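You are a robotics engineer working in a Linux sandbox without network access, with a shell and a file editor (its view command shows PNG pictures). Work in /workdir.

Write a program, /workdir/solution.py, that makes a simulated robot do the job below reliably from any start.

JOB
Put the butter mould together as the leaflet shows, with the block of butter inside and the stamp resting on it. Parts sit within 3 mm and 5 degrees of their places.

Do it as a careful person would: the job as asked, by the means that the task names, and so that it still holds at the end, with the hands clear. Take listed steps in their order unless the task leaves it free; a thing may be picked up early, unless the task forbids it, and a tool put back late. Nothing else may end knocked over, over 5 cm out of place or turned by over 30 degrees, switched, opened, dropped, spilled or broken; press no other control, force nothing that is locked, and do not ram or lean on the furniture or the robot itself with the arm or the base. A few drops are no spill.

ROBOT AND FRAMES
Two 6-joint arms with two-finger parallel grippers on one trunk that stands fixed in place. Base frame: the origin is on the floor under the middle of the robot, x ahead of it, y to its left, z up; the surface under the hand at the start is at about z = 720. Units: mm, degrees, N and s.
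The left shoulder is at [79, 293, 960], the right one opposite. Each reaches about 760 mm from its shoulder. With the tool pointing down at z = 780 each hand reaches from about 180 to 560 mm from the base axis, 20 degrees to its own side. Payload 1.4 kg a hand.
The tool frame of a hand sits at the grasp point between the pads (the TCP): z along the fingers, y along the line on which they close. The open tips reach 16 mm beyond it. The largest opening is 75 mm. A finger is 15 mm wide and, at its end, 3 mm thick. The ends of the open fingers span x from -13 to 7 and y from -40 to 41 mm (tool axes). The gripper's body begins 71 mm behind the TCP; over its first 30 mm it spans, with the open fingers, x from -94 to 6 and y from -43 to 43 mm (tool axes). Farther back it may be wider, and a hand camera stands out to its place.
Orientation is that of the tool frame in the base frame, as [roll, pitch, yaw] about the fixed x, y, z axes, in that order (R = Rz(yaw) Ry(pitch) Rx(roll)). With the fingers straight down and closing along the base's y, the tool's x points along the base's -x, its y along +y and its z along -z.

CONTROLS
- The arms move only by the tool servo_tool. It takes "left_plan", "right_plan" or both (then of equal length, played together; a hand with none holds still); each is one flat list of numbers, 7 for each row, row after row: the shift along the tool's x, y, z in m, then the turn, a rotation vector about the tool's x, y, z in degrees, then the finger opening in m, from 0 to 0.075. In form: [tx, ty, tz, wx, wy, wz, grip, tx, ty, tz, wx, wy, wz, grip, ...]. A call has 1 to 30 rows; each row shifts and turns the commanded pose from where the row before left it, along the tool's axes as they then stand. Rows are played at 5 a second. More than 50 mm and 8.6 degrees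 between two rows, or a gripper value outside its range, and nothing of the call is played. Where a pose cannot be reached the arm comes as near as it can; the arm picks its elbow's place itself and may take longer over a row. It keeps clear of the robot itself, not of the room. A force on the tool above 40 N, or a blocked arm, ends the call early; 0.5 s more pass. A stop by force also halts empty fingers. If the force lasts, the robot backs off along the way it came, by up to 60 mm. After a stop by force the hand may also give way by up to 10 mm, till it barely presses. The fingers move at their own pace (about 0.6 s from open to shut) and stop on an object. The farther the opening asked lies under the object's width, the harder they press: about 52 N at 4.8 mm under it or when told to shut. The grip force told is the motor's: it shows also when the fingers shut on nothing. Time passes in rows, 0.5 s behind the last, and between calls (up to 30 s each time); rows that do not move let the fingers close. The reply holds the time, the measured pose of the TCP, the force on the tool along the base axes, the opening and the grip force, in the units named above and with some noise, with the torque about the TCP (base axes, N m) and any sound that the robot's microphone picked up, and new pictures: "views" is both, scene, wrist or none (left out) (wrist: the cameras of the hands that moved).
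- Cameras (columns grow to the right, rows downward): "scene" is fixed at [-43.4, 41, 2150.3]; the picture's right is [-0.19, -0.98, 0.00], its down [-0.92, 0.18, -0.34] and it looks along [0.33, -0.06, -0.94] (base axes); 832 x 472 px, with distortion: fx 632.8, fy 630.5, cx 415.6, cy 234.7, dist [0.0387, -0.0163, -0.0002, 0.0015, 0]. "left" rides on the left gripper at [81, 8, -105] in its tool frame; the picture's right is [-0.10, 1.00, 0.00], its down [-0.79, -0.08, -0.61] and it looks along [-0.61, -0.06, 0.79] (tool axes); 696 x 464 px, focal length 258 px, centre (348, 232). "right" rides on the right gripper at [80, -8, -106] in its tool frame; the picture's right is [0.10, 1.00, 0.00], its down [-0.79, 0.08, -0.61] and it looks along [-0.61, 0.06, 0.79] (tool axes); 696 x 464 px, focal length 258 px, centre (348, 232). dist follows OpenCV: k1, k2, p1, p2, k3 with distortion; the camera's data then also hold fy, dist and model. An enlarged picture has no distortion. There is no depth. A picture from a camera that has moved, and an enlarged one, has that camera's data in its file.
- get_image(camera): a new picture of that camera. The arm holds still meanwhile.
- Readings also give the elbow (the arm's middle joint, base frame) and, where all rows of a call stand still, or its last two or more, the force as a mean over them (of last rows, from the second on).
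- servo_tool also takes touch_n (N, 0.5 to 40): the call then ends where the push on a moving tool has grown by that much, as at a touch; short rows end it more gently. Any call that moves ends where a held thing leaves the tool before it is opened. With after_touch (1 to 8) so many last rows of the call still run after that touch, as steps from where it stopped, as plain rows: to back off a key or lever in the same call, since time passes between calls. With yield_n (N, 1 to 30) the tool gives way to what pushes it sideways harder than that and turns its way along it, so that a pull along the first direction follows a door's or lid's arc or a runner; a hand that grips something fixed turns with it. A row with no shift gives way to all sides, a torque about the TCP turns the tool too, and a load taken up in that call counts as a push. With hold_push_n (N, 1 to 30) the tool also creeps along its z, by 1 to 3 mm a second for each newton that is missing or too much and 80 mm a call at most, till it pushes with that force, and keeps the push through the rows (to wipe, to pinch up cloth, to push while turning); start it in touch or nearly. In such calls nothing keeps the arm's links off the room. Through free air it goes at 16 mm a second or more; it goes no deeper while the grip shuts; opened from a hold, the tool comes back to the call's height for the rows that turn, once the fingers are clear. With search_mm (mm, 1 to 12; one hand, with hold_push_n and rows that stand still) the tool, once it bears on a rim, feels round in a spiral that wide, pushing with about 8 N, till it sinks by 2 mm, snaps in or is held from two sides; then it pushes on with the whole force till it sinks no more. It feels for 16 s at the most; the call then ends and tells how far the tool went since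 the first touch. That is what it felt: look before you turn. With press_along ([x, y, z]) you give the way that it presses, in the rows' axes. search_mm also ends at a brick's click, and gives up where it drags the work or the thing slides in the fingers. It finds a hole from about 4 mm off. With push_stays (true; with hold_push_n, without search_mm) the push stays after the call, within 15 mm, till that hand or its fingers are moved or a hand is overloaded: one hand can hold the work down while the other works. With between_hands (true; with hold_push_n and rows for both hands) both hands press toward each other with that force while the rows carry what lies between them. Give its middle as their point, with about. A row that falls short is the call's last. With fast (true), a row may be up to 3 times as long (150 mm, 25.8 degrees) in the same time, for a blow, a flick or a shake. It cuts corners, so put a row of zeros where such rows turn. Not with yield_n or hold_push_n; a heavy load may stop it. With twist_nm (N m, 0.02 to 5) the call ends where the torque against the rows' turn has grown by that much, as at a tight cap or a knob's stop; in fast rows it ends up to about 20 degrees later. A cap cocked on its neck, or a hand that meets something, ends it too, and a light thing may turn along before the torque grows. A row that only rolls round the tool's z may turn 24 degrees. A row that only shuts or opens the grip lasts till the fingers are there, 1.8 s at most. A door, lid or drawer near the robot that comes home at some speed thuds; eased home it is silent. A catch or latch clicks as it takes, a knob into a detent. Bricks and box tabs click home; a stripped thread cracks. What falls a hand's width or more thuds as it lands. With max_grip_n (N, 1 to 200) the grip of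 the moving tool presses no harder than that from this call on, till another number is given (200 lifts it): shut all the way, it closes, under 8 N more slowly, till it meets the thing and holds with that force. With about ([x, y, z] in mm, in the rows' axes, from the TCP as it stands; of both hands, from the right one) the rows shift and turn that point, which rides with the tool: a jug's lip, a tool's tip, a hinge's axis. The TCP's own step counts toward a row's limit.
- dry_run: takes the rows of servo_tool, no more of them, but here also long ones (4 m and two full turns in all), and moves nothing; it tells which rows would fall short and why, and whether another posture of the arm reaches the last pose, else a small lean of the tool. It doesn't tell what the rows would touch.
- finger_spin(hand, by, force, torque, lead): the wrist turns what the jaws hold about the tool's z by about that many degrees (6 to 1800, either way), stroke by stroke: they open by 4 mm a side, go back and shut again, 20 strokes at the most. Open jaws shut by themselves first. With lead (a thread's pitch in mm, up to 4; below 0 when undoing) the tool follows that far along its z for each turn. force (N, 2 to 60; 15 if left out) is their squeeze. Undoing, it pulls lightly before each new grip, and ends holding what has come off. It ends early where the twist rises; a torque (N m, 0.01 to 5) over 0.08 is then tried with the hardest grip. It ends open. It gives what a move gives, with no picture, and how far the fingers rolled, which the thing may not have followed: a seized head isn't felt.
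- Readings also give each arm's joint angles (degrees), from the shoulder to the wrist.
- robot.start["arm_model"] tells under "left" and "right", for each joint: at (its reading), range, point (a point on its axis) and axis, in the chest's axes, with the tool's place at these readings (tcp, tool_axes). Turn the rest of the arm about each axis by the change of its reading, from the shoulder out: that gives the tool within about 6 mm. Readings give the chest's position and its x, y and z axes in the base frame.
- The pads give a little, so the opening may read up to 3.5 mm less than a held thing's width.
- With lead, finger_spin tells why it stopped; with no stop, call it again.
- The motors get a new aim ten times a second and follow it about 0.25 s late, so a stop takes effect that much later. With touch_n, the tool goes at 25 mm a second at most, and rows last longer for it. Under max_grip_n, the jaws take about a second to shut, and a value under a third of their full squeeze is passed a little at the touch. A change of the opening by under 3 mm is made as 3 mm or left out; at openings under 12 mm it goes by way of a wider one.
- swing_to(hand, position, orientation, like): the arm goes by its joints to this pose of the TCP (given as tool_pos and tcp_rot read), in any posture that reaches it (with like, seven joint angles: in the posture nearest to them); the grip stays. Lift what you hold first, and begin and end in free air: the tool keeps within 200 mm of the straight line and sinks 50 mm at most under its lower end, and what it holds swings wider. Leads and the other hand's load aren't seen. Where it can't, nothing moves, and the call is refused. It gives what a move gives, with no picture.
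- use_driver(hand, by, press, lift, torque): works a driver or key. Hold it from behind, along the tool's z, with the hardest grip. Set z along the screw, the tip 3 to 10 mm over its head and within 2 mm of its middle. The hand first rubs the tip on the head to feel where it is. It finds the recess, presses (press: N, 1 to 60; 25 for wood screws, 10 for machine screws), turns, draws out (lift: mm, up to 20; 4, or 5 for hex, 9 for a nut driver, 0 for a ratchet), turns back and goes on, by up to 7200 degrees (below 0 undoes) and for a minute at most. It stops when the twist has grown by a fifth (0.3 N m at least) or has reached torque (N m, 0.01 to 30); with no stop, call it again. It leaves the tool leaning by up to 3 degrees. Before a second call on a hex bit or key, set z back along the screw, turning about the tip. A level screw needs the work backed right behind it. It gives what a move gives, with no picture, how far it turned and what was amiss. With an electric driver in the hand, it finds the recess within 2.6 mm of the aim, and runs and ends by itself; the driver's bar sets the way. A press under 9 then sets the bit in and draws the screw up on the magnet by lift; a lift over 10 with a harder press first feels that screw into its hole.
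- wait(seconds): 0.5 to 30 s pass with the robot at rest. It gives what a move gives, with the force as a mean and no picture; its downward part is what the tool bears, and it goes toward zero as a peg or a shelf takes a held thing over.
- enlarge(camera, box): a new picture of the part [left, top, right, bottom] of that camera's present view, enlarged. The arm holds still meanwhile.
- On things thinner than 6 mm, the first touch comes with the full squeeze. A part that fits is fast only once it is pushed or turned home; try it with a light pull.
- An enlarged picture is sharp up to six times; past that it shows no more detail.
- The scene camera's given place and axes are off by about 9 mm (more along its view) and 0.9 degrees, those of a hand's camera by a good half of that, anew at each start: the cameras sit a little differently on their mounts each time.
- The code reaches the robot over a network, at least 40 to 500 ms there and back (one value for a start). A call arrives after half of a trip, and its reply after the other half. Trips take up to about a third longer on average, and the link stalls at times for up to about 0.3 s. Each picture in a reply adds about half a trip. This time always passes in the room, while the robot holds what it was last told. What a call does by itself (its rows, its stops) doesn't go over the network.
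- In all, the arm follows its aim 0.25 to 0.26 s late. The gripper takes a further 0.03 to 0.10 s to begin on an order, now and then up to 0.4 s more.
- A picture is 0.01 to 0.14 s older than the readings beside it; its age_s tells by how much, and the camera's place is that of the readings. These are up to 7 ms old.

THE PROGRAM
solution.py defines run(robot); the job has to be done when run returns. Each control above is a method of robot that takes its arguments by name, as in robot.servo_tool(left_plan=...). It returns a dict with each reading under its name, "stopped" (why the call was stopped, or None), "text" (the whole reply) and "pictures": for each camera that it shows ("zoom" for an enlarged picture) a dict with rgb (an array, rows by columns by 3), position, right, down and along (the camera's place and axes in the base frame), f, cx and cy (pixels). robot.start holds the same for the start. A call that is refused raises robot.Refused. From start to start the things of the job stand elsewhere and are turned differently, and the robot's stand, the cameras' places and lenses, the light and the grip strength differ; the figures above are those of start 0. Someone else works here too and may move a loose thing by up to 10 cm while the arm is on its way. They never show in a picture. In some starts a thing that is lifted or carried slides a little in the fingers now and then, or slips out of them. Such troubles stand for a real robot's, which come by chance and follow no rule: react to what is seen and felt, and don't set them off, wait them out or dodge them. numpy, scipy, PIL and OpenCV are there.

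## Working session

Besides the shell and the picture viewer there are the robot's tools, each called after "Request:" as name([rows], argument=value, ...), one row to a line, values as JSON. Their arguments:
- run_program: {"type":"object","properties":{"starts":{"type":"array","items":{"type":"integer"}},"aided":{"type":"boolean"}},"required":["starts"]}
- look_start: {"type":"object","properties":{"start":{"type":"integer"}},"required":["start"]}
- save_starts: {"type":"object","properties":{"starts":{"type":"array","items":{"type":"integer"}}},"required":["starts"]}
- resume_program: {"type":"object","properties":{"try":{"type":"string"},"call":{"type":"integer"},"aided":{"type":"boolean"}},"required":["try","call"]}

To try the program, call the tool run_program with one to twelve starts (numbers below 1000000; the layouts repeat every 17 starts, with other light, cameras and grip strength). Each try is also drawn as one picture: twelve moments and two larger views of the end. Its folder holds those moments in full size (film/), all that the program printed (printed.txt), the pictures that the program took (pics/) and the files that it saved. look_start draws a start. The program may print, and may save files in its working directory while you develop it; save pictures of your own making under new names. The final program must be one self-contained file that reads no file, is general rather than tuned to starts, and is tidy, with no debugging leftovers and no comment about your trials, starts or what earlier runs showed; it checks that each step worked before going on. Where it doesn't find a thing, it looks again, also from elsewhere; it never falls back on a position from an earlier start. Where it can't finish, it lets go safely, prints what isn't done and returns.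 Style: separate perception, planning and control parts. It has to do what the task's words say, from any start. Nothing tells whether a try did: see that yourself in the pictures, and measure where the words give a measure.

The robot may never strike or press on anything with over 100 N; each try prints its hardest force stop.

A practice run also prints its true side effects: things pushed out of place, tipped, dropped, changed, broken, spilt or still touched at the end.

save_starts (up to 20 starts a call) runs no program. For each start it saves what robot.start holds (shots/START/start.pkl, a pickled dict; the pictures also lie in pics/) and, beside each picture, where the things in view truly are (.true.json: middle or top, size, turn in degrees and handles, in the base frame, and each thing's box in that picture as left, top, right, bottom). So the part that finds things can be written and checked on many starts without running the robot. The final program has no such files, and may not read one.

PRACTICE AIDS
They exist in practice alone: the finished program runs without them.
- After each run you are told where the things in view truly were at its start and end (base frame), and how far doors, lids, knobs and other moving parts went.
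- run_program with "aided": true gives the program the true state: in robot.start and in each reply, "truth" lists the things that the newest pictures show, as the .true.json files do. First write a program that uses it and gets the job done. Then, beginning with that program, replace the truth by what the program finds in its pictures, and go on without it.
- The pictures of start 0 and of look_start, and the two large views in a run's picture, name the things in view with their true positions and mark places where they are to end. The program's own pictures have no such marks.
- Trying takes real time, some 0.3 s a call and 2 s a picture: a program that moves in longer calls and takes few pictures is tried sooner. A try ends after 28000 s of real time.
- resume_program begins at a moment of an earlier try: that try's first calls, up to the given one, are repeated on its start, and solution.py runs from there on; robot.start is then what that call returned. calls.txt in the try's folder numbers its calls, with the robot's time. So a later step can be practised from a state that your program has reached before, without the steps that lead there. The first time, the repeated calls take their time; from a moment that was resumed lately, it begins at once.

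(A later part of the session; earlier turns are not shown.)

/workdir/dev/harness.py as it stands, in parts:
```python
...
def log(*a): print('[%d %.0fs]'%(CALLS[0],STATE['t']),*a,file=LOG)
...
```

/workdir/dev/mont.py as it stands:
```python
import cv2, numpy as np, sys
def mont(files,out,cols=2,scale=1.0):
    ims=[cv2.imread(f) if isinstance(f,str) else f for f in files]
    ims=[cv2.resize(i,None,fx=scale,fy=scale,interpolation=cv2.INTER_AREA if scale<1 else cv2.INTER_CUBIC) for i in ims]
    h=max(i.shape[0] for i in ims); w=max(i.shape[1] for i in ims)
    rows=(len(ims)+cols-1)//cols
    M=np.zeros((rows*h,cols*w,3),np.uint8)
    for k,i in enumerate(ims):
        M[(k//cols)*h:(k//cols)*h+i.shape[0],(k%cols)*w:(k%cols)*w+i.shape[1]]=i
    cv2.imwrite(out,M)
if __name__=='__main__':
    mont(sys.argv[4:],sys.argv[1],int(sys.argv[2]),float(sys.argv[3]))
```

```bash
cd /workdir && cat > dev/span.sh <<'E'
#!/bin/bash
# span.sh rundir from to
awk -v a=$2 -v b=$3 '{n=substr($1,2)+0} n>=a && n<=b' $1/log.txt | cut -c1-${4:-135}
E
chmod +x dev/span.sh; dev/span.sh runs/015_start3 233 302 | grep -v "rise\|deliver"; dev/span.sh runs/015_start3 325 410
```

```text
[236 421s]    look 104 r H=0.98 H(1,-2,-0)
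[238 423s]    look 105 r H=0.18 H(24,82,-0)
[239 423s]    look 106 r H=0.34 H(24,82,-0)
[240 423s]    look 107 l H=0.48 H(24,82,-0)
[240 423s] MISHAP the hoop is not where it was in take
[246 434s]    look 108 s H=0.98 H(-1,-1,-0)
[246 434s]  find hoop True [ 597. -328.  720.] -101 tilt 0 (-1,-1,-0)
[246 434s]    look 109 l B=0.83 LR=0.96 S=0.90 S=0.96 SR=0.89 E=0.93 E=0.74 H=0.81 Lf=0.88 Bu=0.91 St=0.97 Sl=0.81 B(0,-2,-0) Sl(-1,-1,
[246 434s]    look 110 r B=0.71 LR=0.86 S=0.92 S=0.86 SR=1.00 E=0.86 E=0.81 H=0.93 Lf=0.87 Bu=0.97 St=0.83 Sl=0.65 B(0,-1,0) Sl(-0,-1,-
[246 434s]  survey 113 lost []
[246 434s] === PLAN hoop right cost 5.8 [-73.1  -4.9  21.6  15.7 -15.7  89. ] SEAT [0. 0.]
[249 443s]    look 114 r H=0.97 H(0,-3,-0)
[251 445s]    look 115 r H=0.93 H(0,-3,-0)
[254 450s]    look 116 r H=0.87 H(0,-3,-0)
[258 455s]    look 117 r H=0.66 H(2,-3,3)
[259 455s]    look 118 r H=0.68 H(2,-3,3)
[259 455s]  taken, width 11.1 in hand [-0.1 -1.  -1.  -0.3 -0.2  0.1]
[260 458s] STOP servo_tool stopped in row 5 (right hand): the held thing left the tool; the commanded pose is now the measured one []
[260 458s] MISHAP the hoop left the fingers in travel
[268 467s]    look 119 s H=0.96 H(0,-1,-0)
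[268 467s]  find hoop True [ 609.4 -307.2  720. ] -100 tilt 0 (0,-1,-0)
[268 467s]    look 120 l B=0.85 LR=0.95 S=0.95 S=0.97 SR=0.87 E=0.83 E=0.73 H=0.78 Lf=0.88 Bu=0.91 St=0.97 Sl=0.81 B(1,-1,0) Sl(0,-1,-0
[268 467s]    look 121 r B=0.74 LR=0.85 S=0.92 S=0.85 SR=0.99 E=0.88 E=0.87 H=0.98 Lf=0.78 Bu=0.97 St=0.84 Sl=0.65 B(1,-1,0) Sl(0,-1,-0
[268 467s]  survey 124 lost []
[268 467s] === PLAN hoop right cost 6.2 [-73.1 -12.9  21.6  15.7 -15.7  89. ] SEAT [0. 0.]
[271 477s]    look 125 r H=0.98 H(1,-2,-0)
[273 479s]    look 126 r H=0.95 H(1,-2,-0)
[277 486s]    look 127 r H=0.86 H(1,-2,-0)
[281 491s]    look 128 r H=0.69 H(2,-2,2)
[281 491s]  taken, width 11.1 in hand [-0.1 -3.6 -2.8 -0.9 -0.   0.3]
[282 494s] STOP servo_tool stopped in row 5 (right hand): the held thing left the tool; the commanded pose is now the measured one []
[282 494s] MISHAP the hoop left the fingers in travel
[290 504s]    look 129 s H=0.99 H(0,-1,-0)
[290 504s]  find hoop True [ 612.3 -272.5  720. ] 76 tilt 0 (0,-1,-0)
[290 504s]    look 130 l B=0.87 LR=0.95 S=0.92 S=0.97 SR=0.86 E=0.90 E=0.77 H=0.79 Lf=0.88 Bu=0.88 St=0.90 Sl=0.81 B(1,-1,0) Sl(0,-0,-0
[290 504s]    look 131 r B=0.75 LR=0.87 S=0.92 S=0.88 SR=0.99 E=0.88 E=0.90 H=0.98 Lf=0.89 Bu=0.97 St=0.81 Sl=0.65 B(1,-0,0) Sl(0,-0,-0
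[290 504s]  survey 134 lost []
[290 504s] === PLAN hoop right cost 5.0 [ 73.1   5.6  20.7 -23.5 -23.5 -87.8] SEAT [0. 0.]
[293 514s]    look 135 r H=0.97 H(2,-2,-0)
[295 516s]    look 136 r H=0.92 H(1,-2,-0)
[298 520s]    look 137 r H=0.88 H(2,-2,-0)
[302 526s]    look 138 r H=0.73 H(3,-2,2)
[302 526s]  taken, width 11.1 in hand [-0.1  1.1 -1.5  0.1  0.5 -0. ]
[328 574s]    look 149 r Bu=0.79 Bu(-1,-1,0)
[330 577s]    look 150 r Bu=0.97 Bu(-1,-2,0)
[333 581s]    look 151 r Bu=1.00 Bu(-1,-2,0)
[337 588s]    look 152 r Bu=0.92 Bu(0,-1,1)
[337 588s]  taken, width 47.8 in hand [-1.6  0.3 -0.8  0.2  0.1 -0.2]
[337 588s]  > deliver
[339 597s] STOP servo_tool stopped in row 2 (right hand): the held thing left the tool; the commanded pose is now the measured one []
[339 597s] MISHAP the butter left the fingers in travel
[339 597s]  > rise
[339 597s]  > rise
[344 604s]    look 153 l B=0.90 LR=0.96 S=0.96 S=0.97 SR=0.88 E=0.94 E=0.92 H=0.98 Lf=0.90 St=0.96 Sl=0.81 B(1,-1,-0) Sl(0,-0,-0)
[344 604s]    look 154 r B=0.75 LR=0.87 S=0.94 S=0.87 SR=0.98 E=0.84 E=0.96 H=0.94 Lf=0.75 St=0.84 Sl=0.66 B(1,-0,0) Sl(0,-0,-0)
[345 604s]    look 155 s Bu=0.88 Bu<-0,0,0>
[345 604s]  find butter True [502.4 -87.3 720.4] -17 tilt 0 <-0,0,0>
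[345 604s]  survey 158 lost []
[345 604s] === PLAN butter left cost 7.8 [-14.9   0.6  49.6  -7.9 -20.    1.4] SEAT [0. 0.]
[348 617s]    look 159 l Bu=1.00 Bu<0,0,0>
[350 620s]    look 160 l Bu=1.00 Bu<0,0,0>
[357 635s]    look 161 l Bu=0.90 Bu<0,0,0>
[361 643s]    look 162 l Bu=0.25 Bu<3,-3,1>
[362 643s]    look 163 l Bu=0.87 Bu<2,-1,-4>
[362 643s]  taken, width 49.4 in hand [-6.9  4.3 -6.5  6.5  2.7 -1.4]
[362 643s]  > deliver
[364 647s]    look 164 r B=0.75 S=1.00 S=0.98 E=0.97 E=0.97 H=0.97 Bu=0.77 B(1,-1,-0) Bu<2,3,-1>
[365 647s]    look 165 l B=0.94 S=0.89 S=0.99 E=0.91 E=- H=0.94 Bu=0.78 B(1,-1,-0) Bu<2,-1,-3>
[365 647s]   REL [-4.4 -0.  83.4  1.7  2.2  0.2] base [487.9  49.3] 173.1
[365 647s]  > _line_up
[369 656s]    look 166 r B=0.68 S=1.00 S=0.96 E=0.93 E=0.99 H=0.97 Bu=0.68 B(1,-1,-0) Bu<-1,-3,1>
[370 656s]    look 167 l B=0.92 S=0.97 S=0.99 E=0.90 E=- H=0.81 Bu=0.79 B(1,-1,-0) Bu<2,-1,-2>
[370 656s]   REL [-0.2  2.2 72.   0.6  0.4  0.4] base [487.9  49.3] 173.1
[376 669s]    look 168 r B=0.66 S=1.00 S=0.98 E=0.93 E=0.99 H=0.96 Bu=0.85 B(1,-1,-0) Bu<1,1,-1>
[377 669s]    look 169 l B=0.88 S=0.96 S=0.96 E=0.94 E=- H=0.84 Bu=0.79 B(1,-1,-0) Bu<3,-1,-2>
[377 669s]   REL [ 0.3 -1.  64.  -0.1  0.1  0.1] base [487.9  49.4] 173.1
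[377 669s]  > _feel_along
[379 674s]    look 170 r B=0.76 S=1.00 S=0.94 E=0.91 E=- H=0.89 Bu=0.27 B(1,-2,-0) Bu<10,2,-1>
[380 674s]    look 171 l B=- S=0.96 S=0.88 E=0.77 E=- H=0.85 Bu=0.28 B(1,-1,-0) Bu<8,0,0>
[380 674s]   REL [ 7.3 -0.3 40.4 -0.5 -1.1  0.3] base [487.8  48.6] 173.0
[380 674s]  > _feel_along
[382 677s]    look 172 r B=0.78 S=1.00 S=0.94 E=0.93 E=- H=0.91 Bu=0.41 B(1,-1,-0) Bu<6,-3,-0>
[383 677s]    look 173 l B=- S=0.92 S=0.91 E=0.91 E=- H=0.80 Bu=0.39 B(1,-1,-0) Bu<8,-1,-0>
[383 677s]   REL [ 7.7 -0.9 39.5 -0.3 -1.3  0.2] base [487.7  48.7] 173.0
[383 677s]  > _feel_along
[386 687s]    look 174 r B=0.79 S=0.99 S=0.87 E=0.72 E=- H=0.92 Bu=0.42 B(1,-1,-0) Bu<12,-1,0>
[387 687s]    look 175 l B=- S=0.82 S=0.94 E=0.62 E=- H=0.91 Bu=0.43 B(1,-1,-0) Bu<11,-1,-0>
[387 687s]   REL [ 9.2 -0.4 32.8 -0.3 -1.4 -0. ] base [487.7  48.7] 173.1
[387 687s]  > _feel_along
[390 697s]    look 176 r B=0.78 S=1.00 S=0.88 E=0.70 E=- H=0.91 Bu=0.33 B(1,-2,-0) Bu<13,-1,-1>
[391 697s]    look 177 l B=- S=0.88 S=0.95 E=0.74 E=- H=0.92 Bu=0.34 B(1,-2,-0) Bu<12,-1,-1>
[391 697s]   REL [ 7.7  0.5 30.4  0.  -1.4 -0.2] base [487.6  48.5] 173.1
[391 697s]  > _feel_along
[394 707s]    look 178 r B=0.77 S=1.00 S=0.89 E=0.94 E=- H=0.90 Bu=0.32 B(1,-1,-0) Bu<13,-1,-1>
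[395 707s]    look 179 l B=- S=0.84 S=0.90 E=0.76 E=- H=0.83 Bu=0.24 B(1,-1,-0) Bu<13,-1,-1>
[395 707s]   REL [ 7.8  1.  29.2  0.1 -1.2  0.1] base [487.7  48.5] 173.1
[395 707s]  > push_home True
[395 707s]  > let_go
[398 714s]  > _check_seated
[399 714s]    look 180 r B=0.79 S=0.96 S=0.81 E=0.97 E=0.96 H=0.91 Bu=0.27 B(1,-1,-0) Bu<3,1,-25>
[400 714s]    look 181 l B=0.79 S=0.86 S=0.95 E=0.74 E=0.91 H=0.91 Bu=0.32 B(1,-1,-0) Bu<3,1,-25>
[400 714s]   REL [-0.  0.  0.  0.  0.  0.] base [487.7  48.8] 173.1
[401 714s]    look 182 r B=0.77 S=0.98 S=0.83 E=0.91 E=0.96 H=0.91 Bu=0.19 B(1,-1,-0) Bu<13,1,-23>
[402 714s]    look 183 l B=0.97 S=0.87 S=0.96 E=0.74 E=0.94 H=0.90 Bu=0.41 B(1,-1,-0) Bu<13,1,-23>
[402 714s]   REL [10.   1.1  2.3 -0.  -1.6  0.2] base [487.7  48.9] 173.1
[402 714s] MISHAP the butter is not in its seat in _check_seated
[402 714s]  > rise
[403 719s]  > rise
[408 726s]    look 184 l B=0.88 LR=0.97 S=0.69 S=0.98 SR=0.88 E=0.63 E=0.92 H=0.94 Lf=0.98 St=0.98 Sl=0.79 B(1,-1,-0) Sl(0,-0,-0)
[408 726s]    look 185 r B=0.69 LR=0.83 S=0.94 S=0.63 SR=0.98 E=0.94 E=0.96 H=0.90 Lf=0.79 St=0.79 Sl=0.65 B(1,-1,0) Sl(0,-0,-0)
[408 726s]  find butter False   
[408 726s]  survey 188 lost ['butter']
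```

```bash
cd /workdir/runs/015_start3 && python3 ../../dev/mont.py /tmp/m.png 3 0.75 ov_116.jpg ov_117.jpg ov_128.jpg ov_138.jpg ov_152.jpg ov_161.jpg ov_163.jpg ov_169.jpg ov_170.jpg ov_171.jpg ov_180.jpg ov_181.jpg && echo ok
```

```text
ok
```

View /tmp/m.png

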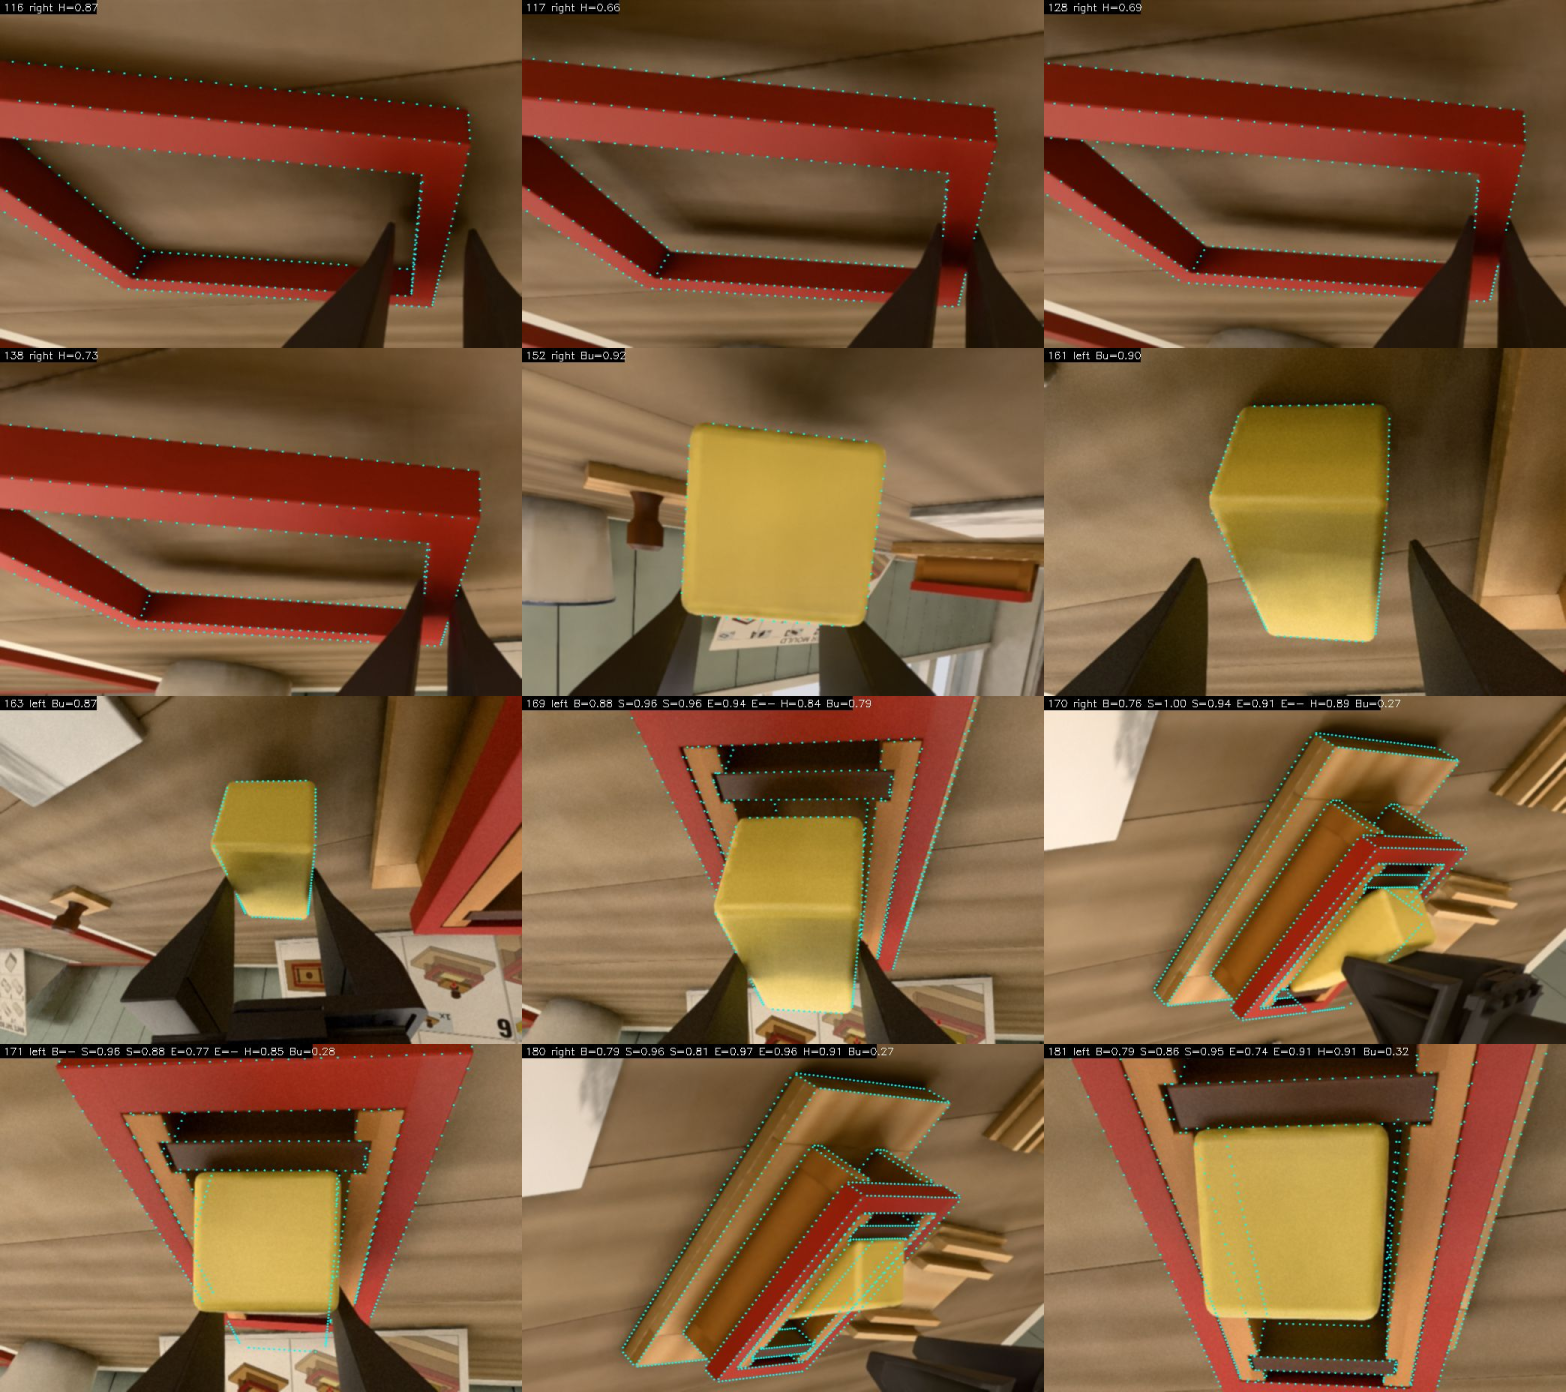

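```bash
cd /workdir && dev/span.sh runs/015_start9 0 39 | grep -v " look .* B=.*H=" | cut -c1-100; dev/span.sh runs/015_start9 56 104 ; dev/span.sh runs/015_start9 141 165
```

```text
[0 0s] calibrate left True
[2 5s] calibrate right True
[7 9s]  find base False   
[7 9s]  find long rack False   
[7 9s]  find short rack False   
[8 9s]    look 1 s H=1.00 H(15,4,-0)
[8 9s]  find hoop True [ 562.7 -471.   720. ] 30 tilt 0 (15,4,-0)
[8 9s]    look 2 l H=0.57 H(25,-8,-0)
[8 9s]    look 3 r H=1.00 H(11,-6,-0)
[9 9s]    look 4 r B=0.89 B(15,-5,0)
[9 9s]  find base True [ 549.3 -123.4  720. ] -111 tilt 0 (15,-5,0)
[9 9s]  find long rack False   
[9 9s]  find short rack False   
[10 9s]    look 5 s Lf=0.88 
[10 9s]  find leaflet True [ 707.5 -135.1  722.4] -83 tilt 29 
[10 9s]  find butter False   
[11 9s]    look 6 r St=0.68 St(8,-3,1)
[11 9s]  find stamp True [ 372.3 -502.9  721. ] -128 tilt 1 (8,-3,1)
[11 9s]  find slab False   
[11 9s]  survey 9 lost ['long rack', 'short rack', 'butter', 'slab']
[15 32s]  find long rack False   
[15 32s]  find short rack False   
[15 32s]  find long rack False   
[15 32s]  find short rack False   
[16 32s]    look 12 s Bu=0.87 Bu(12,-1,-3)
[16 32s]  find butter True [ 315.7 -286.6  723.7] 94 tilt 14 (12,-1,-3)
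[17 32s]    look 13 s Sl=0.76 Sl(475,77,0)
[17 32s]  find slab True [ 842.8 -281.4  720.1] 6 tilt 0 (475,77,0)
[17 32s]  survey 16 lost ['long rack', 'short rack']
[22 51s]  find long rack False   
[22 51s]  find short rack False   
[22 51s]  find long rack False   
[22 51s]  find short rack False   
[22 51s]  survey 21 lost ['long rack', 'short rack']
[27 70s]  find long rack False   
[27 70s]  find short rack False   
[28 70s]    look 24 l LR=0.76 S=0.77 S=0.91 LR(-21,5,-0) S(-19,8,-0)
[28 70s]  find long rack True [489.6 144.8 719.9] -105 tilt 0 (-21,5,-0)
[28 70s]  find short rack False   
[28 70s]  survey 27 lost ['short rack']
[33 89s]  find short rack False   
[33 89s]  find short rack False   
[33 89s]  survey 32 lost ['short rack']
[38 106s]  find short rack False   
[39 106s]    look 35 r SR=0.83 E=0.84 E=0.85 SR(13,1,-0) E(13,1,-0)
[39 106s]  find short rack True [338.3 170.8 719.9] 13 tilt 0 (13,1,-0)
[39 106s]  survey 38 lost []
[39 106s] === PLAN base right cost 12.0 [ 33.  -0.  31.   0.   0. 180.] TABLE [399.5 -96.4] [146.4  
[56 172s]    look 42 r B=0.98 B(9,-2,0)
[56 172s] === PLAN side board left cost 0.1 [  4.   -0.   60.4  15.7  -0.  179.3] SEAT [ -0.  -33.5]
[60 186s]    look 43 l LR=0.75 S=0.43 S=0.69 LR(-16,3,0) S(-15,1,-1)
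[62 189s]    look 44 l LR=0.50 S=0.47 S=0.58 LR(-16,3,0) S(-15,1,-1)
[63 189s]    look 45 l LR=0.56 S=0.47 S=0.60 LR(-16,4,0) S(-15,3,-1)
[66 195s]    look 46 l LR=0.58 S=0.51 S=0.62 LR(-17,4,0) S(-16,2,-1)
[67 195s]    look 47 l LR=0.70 S=0.53 S=0.60 LR(-17,4,-0) S(-16,2,-2)
[71 201s]    look 48 l S=0.64 S(-14,3,3)
[72 201s]    look 49 l S=0.60 S(-13,3,21)
[72 201s]  taken, width 11.5 in hand [ 0.1  0.1 21.1  0.3 -1.5  0. ]
[72 201s]  > deliver
[74 208s]    look 50 r B=0.81 S=0.53 B(9,-2,0) S<-12,8,19>
[75 208s]    look 51 l B=0.23 S=0.85 B(9,-2,0) S<-12,8,19>
[75 208s]   REL [-3.8  4.  35.1  0.4 -0.4  0.2] base [410.9 -96.9] -95.2
[75 208s]  > _line_up
[81 224s]    look 52 r B=0.81 S=0.48 B(9,-2,0) S<-10,7,14>
[82 224s]    look 53 l B=0.77 S=0.92 B(4,-3,0) S<-1,8,10>
[82 224s]   REL [ -3.3 -11.5  25.4  -8.3   2.1   4.7] base [405.9 -98.4] -98.8
[88 236s]    look 54 r B=0.82 S=0.43 B(9,-3,-0) S<-1,8,10>
[89 236s]    look 55 l B=0.84 S=0.93 B(9,-3,-0) S<-1,7,9>
[89 236s]   REL [-3.8 -4.8 20.8 -8.5  1.   0.2] base [411.4 -97.7] -95.3
[93 244s]    look 56 r B=0.83 S=0.87 B(9,-3,-0) S<-1,2,1>
[94 244s]    look 57 l B=0.84 S=0.91 B(9,-3,-0) S<-1,5,7>
[94 244s]   REL [-3.6 -5.  18.4 -8.7  0.7  0.8] base [411.4 -97.7] -95.3
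[97 250s]    look 58 r B=0.84 S=0.97 B(9,-3,-0) S<-0,1,-0>
[98 250s]    look 59 l B=0.63 S=0.87 B(10,-3,-0) S<1,-1,2>
[98 250s]   REL [-9.  -5.  13.2 -8.9  1.7  0. ] base [411.6 -97.8] -95.4
[98 250s]  > _feel_along
[101 259s]    look 60 r B=0.83 S=0.99 B(10,-3,-0) S<0,1,-1>
[102 259s]    look 61 l B=0.96 S=0.85 B(11,-3,-0) S<-1,-0,0>
[102 259s]   REL [-10.   -5.4  10.3  -1.3   0.   -0.9] base [412.8 -98.5] -95.7
[102 259s]  > push_home False
[104 262s]    look 62 r B=0.83 S=0.89 B(11,-3,-0) S<0,1,-1>
[143 328s]    look 80 l LR=0.70 S=0.74 LR(-5,-3,-0) S(-0,-10,1)
[145 331s]    look 81 l LR=0.82 S=0.84 LR(-2,-5,-1) S(-1,-7,1)
[148 336s]    look 82 l LR=0.78 S=0.74 LR(-1,-5,-1) S(-1,-7,2)
[151 341s] STOP servo_tool stopped in row 8 (left hand): the held thing left the tool; the commanded pose is now the measured one []
[151 341s] MISHAP the side board left the fingers in take
[151 341s]  > rise
[153 346s]  > rise
[158 352s]    look 83 l B=0.87 LR=0.67 S=0.95 SR=0.96 E=0.88 E=0.93 H=0.83 Lf=1.00 Bu=0.71 St=0.85 Sl=- B(9,-3,-0) Sl(471,79,0)
[158 352s]    look 84 r B=0.91 LR=0.85 S=0.98 SR=0.94 E=0.99 E=0.97 H=1.00 Lf=0.90 Bu=0.94 St=0.96 Sl=1.00 B(9,-3,-0) Sl(471,79,0)
[159 352s]    look 85 l S=0.89 S(15,-4,-2)
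[159 352s]  find side board True [566.8 130.1 725.7] -101 tilt 1 (15,-4,-2)
[159 352s]  survey 88 lost []
[159 352s] === PLAN side board right cost 3.4 [ 42.5  -0.   56.6  76.1  -0.  163.1] SEAT [ 0.  33.5]
[162 367s]    look 89 r S=0.97 S(14,-4,-2)
[164 369s]    look 90 r S=0.99 S(14,-4,-1)
[164 369s] MISHAP the side board lies otherwise than thought in take
[164 369s]  > rise
[164 369s]  > rise
[165 373s] === PLAN side board left cost 6.2 [ 14.4   0.4  58.7  -5.9 -30.    1.6] SEAT [ 0.  33.5]
```

```bash
cd /workdir/runs/015_start9 && ls pics | head -16 | tr '\n' ' '; python3 ../../dev/mont.py /tmp/m.png 2 0.95 pics/005_scene.png ov_008.jpg ov_009.jpg ov_024.jpg ov_043.jpg ov_046.jpg && echo ok; cat ../../src/35_detect.py
```

```text
000_left.json 000_left.png 000_right.json 000_right.png 000_scene.json 000_scene.png 006_scene.json 006_scene.png 007_left.json 007_left.png 008_right.json 008_right.png 009_zoom.json 009_zoom.png 010_zoom.json 010_zoom.png class ColourMaps:
    """How well each pixel of a view fits each material, from 0 to 1."""

    TO_FEATURES = np.array([[0.2, 0.25, 0.05], [1, -1, 0], [0, 0.8, -0.8]], np.float32).T

    def __init__(self, view, solids):
        self.view = view
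        gain = np.float32(TABLE_COLOUR / self._table_colour(solids))
        features = (view.image * gain) @ self.TO_FEATURES
        fits = [self._likelihood(features, material, 255 * gain) for material in MATERIALS]
        rivals = [np.max(fits[1:], axis=0)] + [fits[0]] * (len(fits) - 1)
        maps = [fit / (fit + rival + 4e-4) for fit, rival in zip(fits, rivals)]
        self.plain = self.maps = np.pad(maps, ((0, 0), (1, 1), (1, 1)), constant_values=0.3)

    def _table_colour(self, solids):
        points = np.array(list(itertools.product(range(300, 650, 8), range(-450, 350, 8), [TABLE + 1])))
        pixels = self.view.project(points)
        bare = self.view.shows(pixels) & ~hidden(points, self.view.pose[:3, 3], solids)
        return np.median(self.view.colours(pixels[bare][None])[0], axis=0) if bare.sum() > 50 else np.array(TABLE_COLOUR)

    def _likelihood(self, features, material, brightest):
        shades, nearest = np.minimum(np.float32(material.shades), brightest) @ self.TO_FEATURES, np.float32(np.inf)
        for light, dark in zip(shades, shades[1:]):
            offset, step = features - light, dark - light
            offset -= np.clip(offset @ step / (step @ step + 1), 0, 1)[..., None] * step
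            nearest = np.minimum(nearest, np.einsum("...i,...i", offset, offset))
        return (1 + nearest / (8 * material.scatter ** 2)) ** -5 / material.scatter ** 2

    def discount(self, solids):
        """Lets the pixels that known solids cover count for less."""
        covered = np.zeros(self.plain.shape[1:], np.uint8)
        for frame, boxes in solids:
            for corners in apply(inverse(self.view.pose) @ frame, box_corners(boxes)):
                if corners[:, 2].min() > 20:
                    cv2.fillConvexPoly(covered, cv2.convexHull(np.int32(self.view.pixels(corners) + 1.5)), 1)
        self.maps = self.plain * np.float32(1 - 0.5 * covered)
        self.maps[0, covered > 0] = 0.6

    def cells(self, places, points):
        pixels = self.view.pixels(apply(inverse(self.view.pose) @ places, points))
        return tuple(np.moveaxis(np.clip(pixels + 1.5, 0, self.view.size + 1).astype(np.int32), -1, 0)[::-1])


class Template:
    """Groups of points of one material each: in some things that stand together (kind, pose), and round them.

    Round them the table should show, and their own material should not.
    """

    def __init__(self, members, rng):
        def within(boxes, count):
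            picks = np.array(boxes)[rng.integers(len(boxes), size=count)]
            return rng.uniform(picks[:, 0], picks[:, 1])

        groups = []
        for kind, place in members:
            shape = kind.shape
            inset = (shape.points - 4 * (shape.face_a + shape.face_b))[shape.convex]
            groups.append((kind.material, apply(place, np.vstack([rng.choice(inset, 45), within(shape.boxes, 25)]))))
            if kind.marks:
                groups.append((kind.marks[0], apply(place, within(kind.marks[1], 30))))
        corners = np.vstack([apply(place, kind.shape.corners) for kind, place in members])
        ground = within([(corners.min(axis=0) - 18, corners.max(axis=0) + 18)], 3000) * (1, 1, 0)
        gaps = np.min([box_distance(kind.shape.solid, apply(inverse(place), ground)) for kind, place in members], axis=0)
        ring = ground[(gaps > 7) & (gaps < 16)]
        groups += [(TABLE_TOP, ring[:40]), (groups[0][0], ring[40:80])]
        self.points = np.vstack([points for _, points in groups])
        self.materials = np.array([MATERIALS.index(material) for material, points in groups for _ in points])
        self.groups = np.repeat(np.eye(len(groups)), [len(points) for _, points in groups], axis=0)
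        self.weights = np.r_[np.full(len(groups) - 2, 0.65 / (len(groups) - 2)), 0.12, 0.23]
        self.inside, self.unwanted = ~self.groups[:, -2:].any(axis=1), self.groups[:, -1]

    def _score(self, values, picks):
        """The groups' mean fits, multiplied so that each of them has to be there."""
        groups, values = self.groups[picks], np.abs(self.unwanted[picks] - values)
        return np.exp(np.log((values @ groups + 0.6) / (groups.sum(axis=0) + 1)) @ self.weights)

    def likely_places(self, colours, rng):
        """Where on the table the things may be: pairs of a score and a pose."""
        def scores(guesses, picks=slice(None)):
            places = shift(guesses[..., 0], guesses[..., 1], TABLE) @ turn("z", guesses[..., 2])
            return self._score(colours.maps[(self.materials[picks], *colours.cells(places, self.points[picks]))], picks)

        grid = np.stack(np.meshgrid(np.arange(100, 1000, 12.0), np.arange(-800, 700, 12.0), 0), axis=-1).reshape(-1, 3)
        grid[:, 2] = rng.uniform(0, 360, len(grid))
        grid = grid[np.argsort(-scores(grid, self.inside))[:1200], None] + np.outer(np.arange(0, 360, 15), (0, 0, 1))
        grid, seeds = grid.reshape(-1, 3), np.zeros((0, 3))
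        for guess in grid[np.argsort(-scores(grid, slice(None, None, 2)))[:3000]]:
            if len(seeds) < 24 and (np.abs((guess - seeds + 180) % 360 - 180) > (30, 30, 25)).any(axis=1).all():
                seeds = np.vstack([seeds, guess])
        for step in (10, 8, 6, 4, 3, 2):
            guesses = seeds[:, None] + step * np.vstack([np.zeros(3), rng.normal(size=(60, 3))])
            seeds = guesses[np.arange(len(seeds)), scores(guesses).argmax(axis=1)]
        return [(score, shift(x, y, TABLE) @ turn("z", yaw)) for score, (x, y, yaw) in zip(scores(seeds), seeds)]

    def match(self, colours, place, own, others):
        """The score at one place, from the points that no solid hides; None if most are out of sight."""
        view, points = colours.view, apply(place, self.points) + (0, 0, 1)
        eye, inside = view.pose[:3, 3], self.inside
        seen = view.shows(view.project(points)) & ~hidden(points, eye, others) & (inside | ~hidden(points, eye, own))
        if seen[inside].mean() < 0.5:
            return None
        return self._score(colours.plain[(self.materials[seen], *colours.cells(place, self.points[seen]))], seen)[ WARN:0@0.007] global loadsave.cpp:275 findDecoder imread_('pics/005_scene.png'): can't open/read file: check file path/integrity
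Traceback (most recent call last):
  File "/workdir/runs/015_start9/../../dev/mont.py", line 12, in <module>
    mont(sys.argv[4:],sys.argv[1],int(sys.argv[2]),float(sys.argv[3]))
    ~~~~^^^^^^^^^^^^^^^^^^^^^^^^^^^^^^^^^^^^^^^^^^^^^^^^^^^^^^^^^^^^^^
  File "/workdir/runs/015_start9/../../dev/mont.py", line 4, in mont
    ims=[cv2.resize(i,None,fx=scale,fy=scale,interpolation=cv2.INTER_AREA if scale<1 else cv2.INTER_CUBIC) for i in ims]
         ~~~~~~~~~~^^^^^^^^^^^^^^^^^^^^^^^^^^^^^^^^^^^^^^^^^^^^^^^^^^^^^^^^^^^^^^^^^^^^^^^^^^^^^^^^^^^^^^^
cv2.error: OpenCV(4.12.0) /io/opencv/modules/imgproc/src/resize.cpp:4208: error: (-215:Assertion failed) !ssize.empty() in function 'resize'
```

View /tmp/m.png

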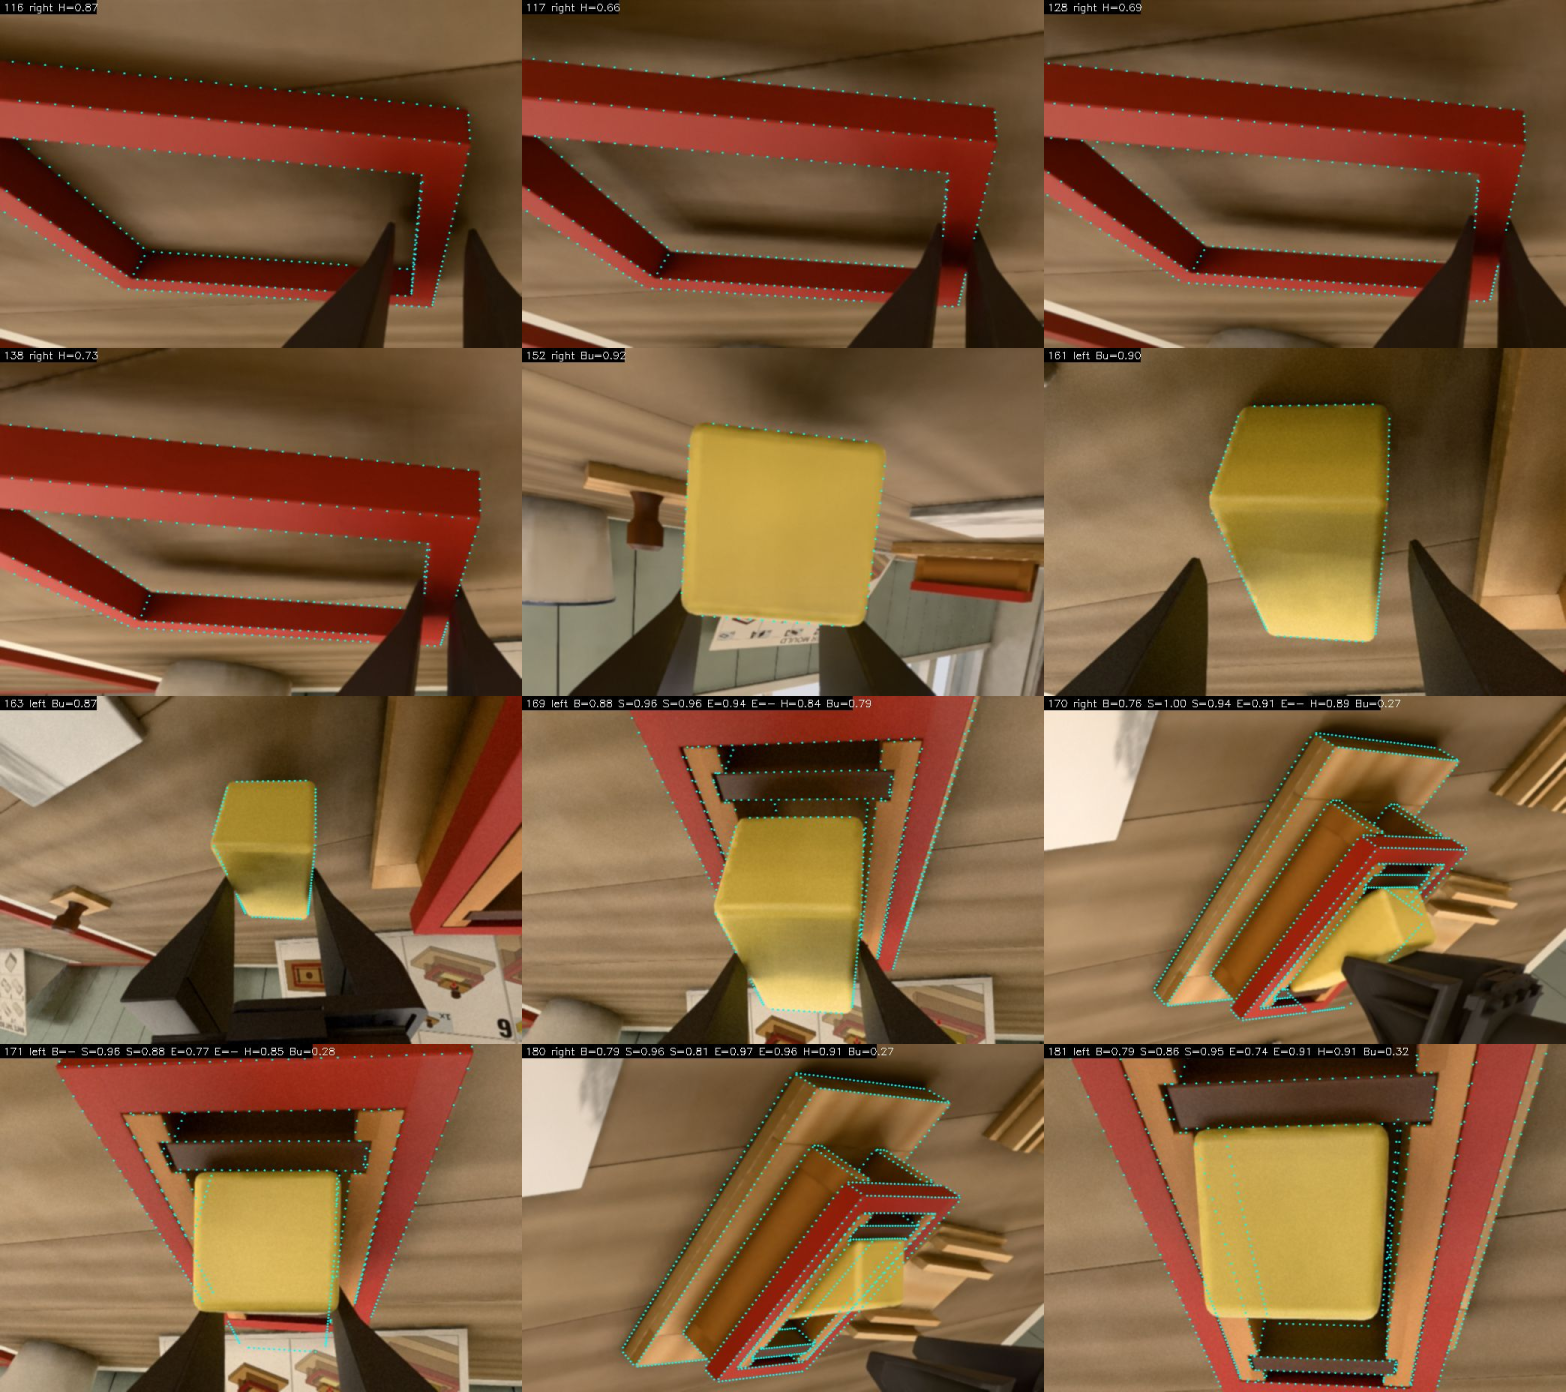

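```bash
cd /workdir && sed -i 's/^if __name__==.__main__.:/if __name__=="__main__":\n    import os; os.path.exists(sys.argv[1]) and os.remove(sys.argv[1])/' dev/mont.py && cd runs/015_start9 && python3 ../../dev/mont.py /tmp/m.png 2 0.85 pics/006_scene.png ov_002.jpg ov_009.jpg ov_024.jpg ov_043.jpg ov_046.jpg && echo ok
```

```text
ok
```

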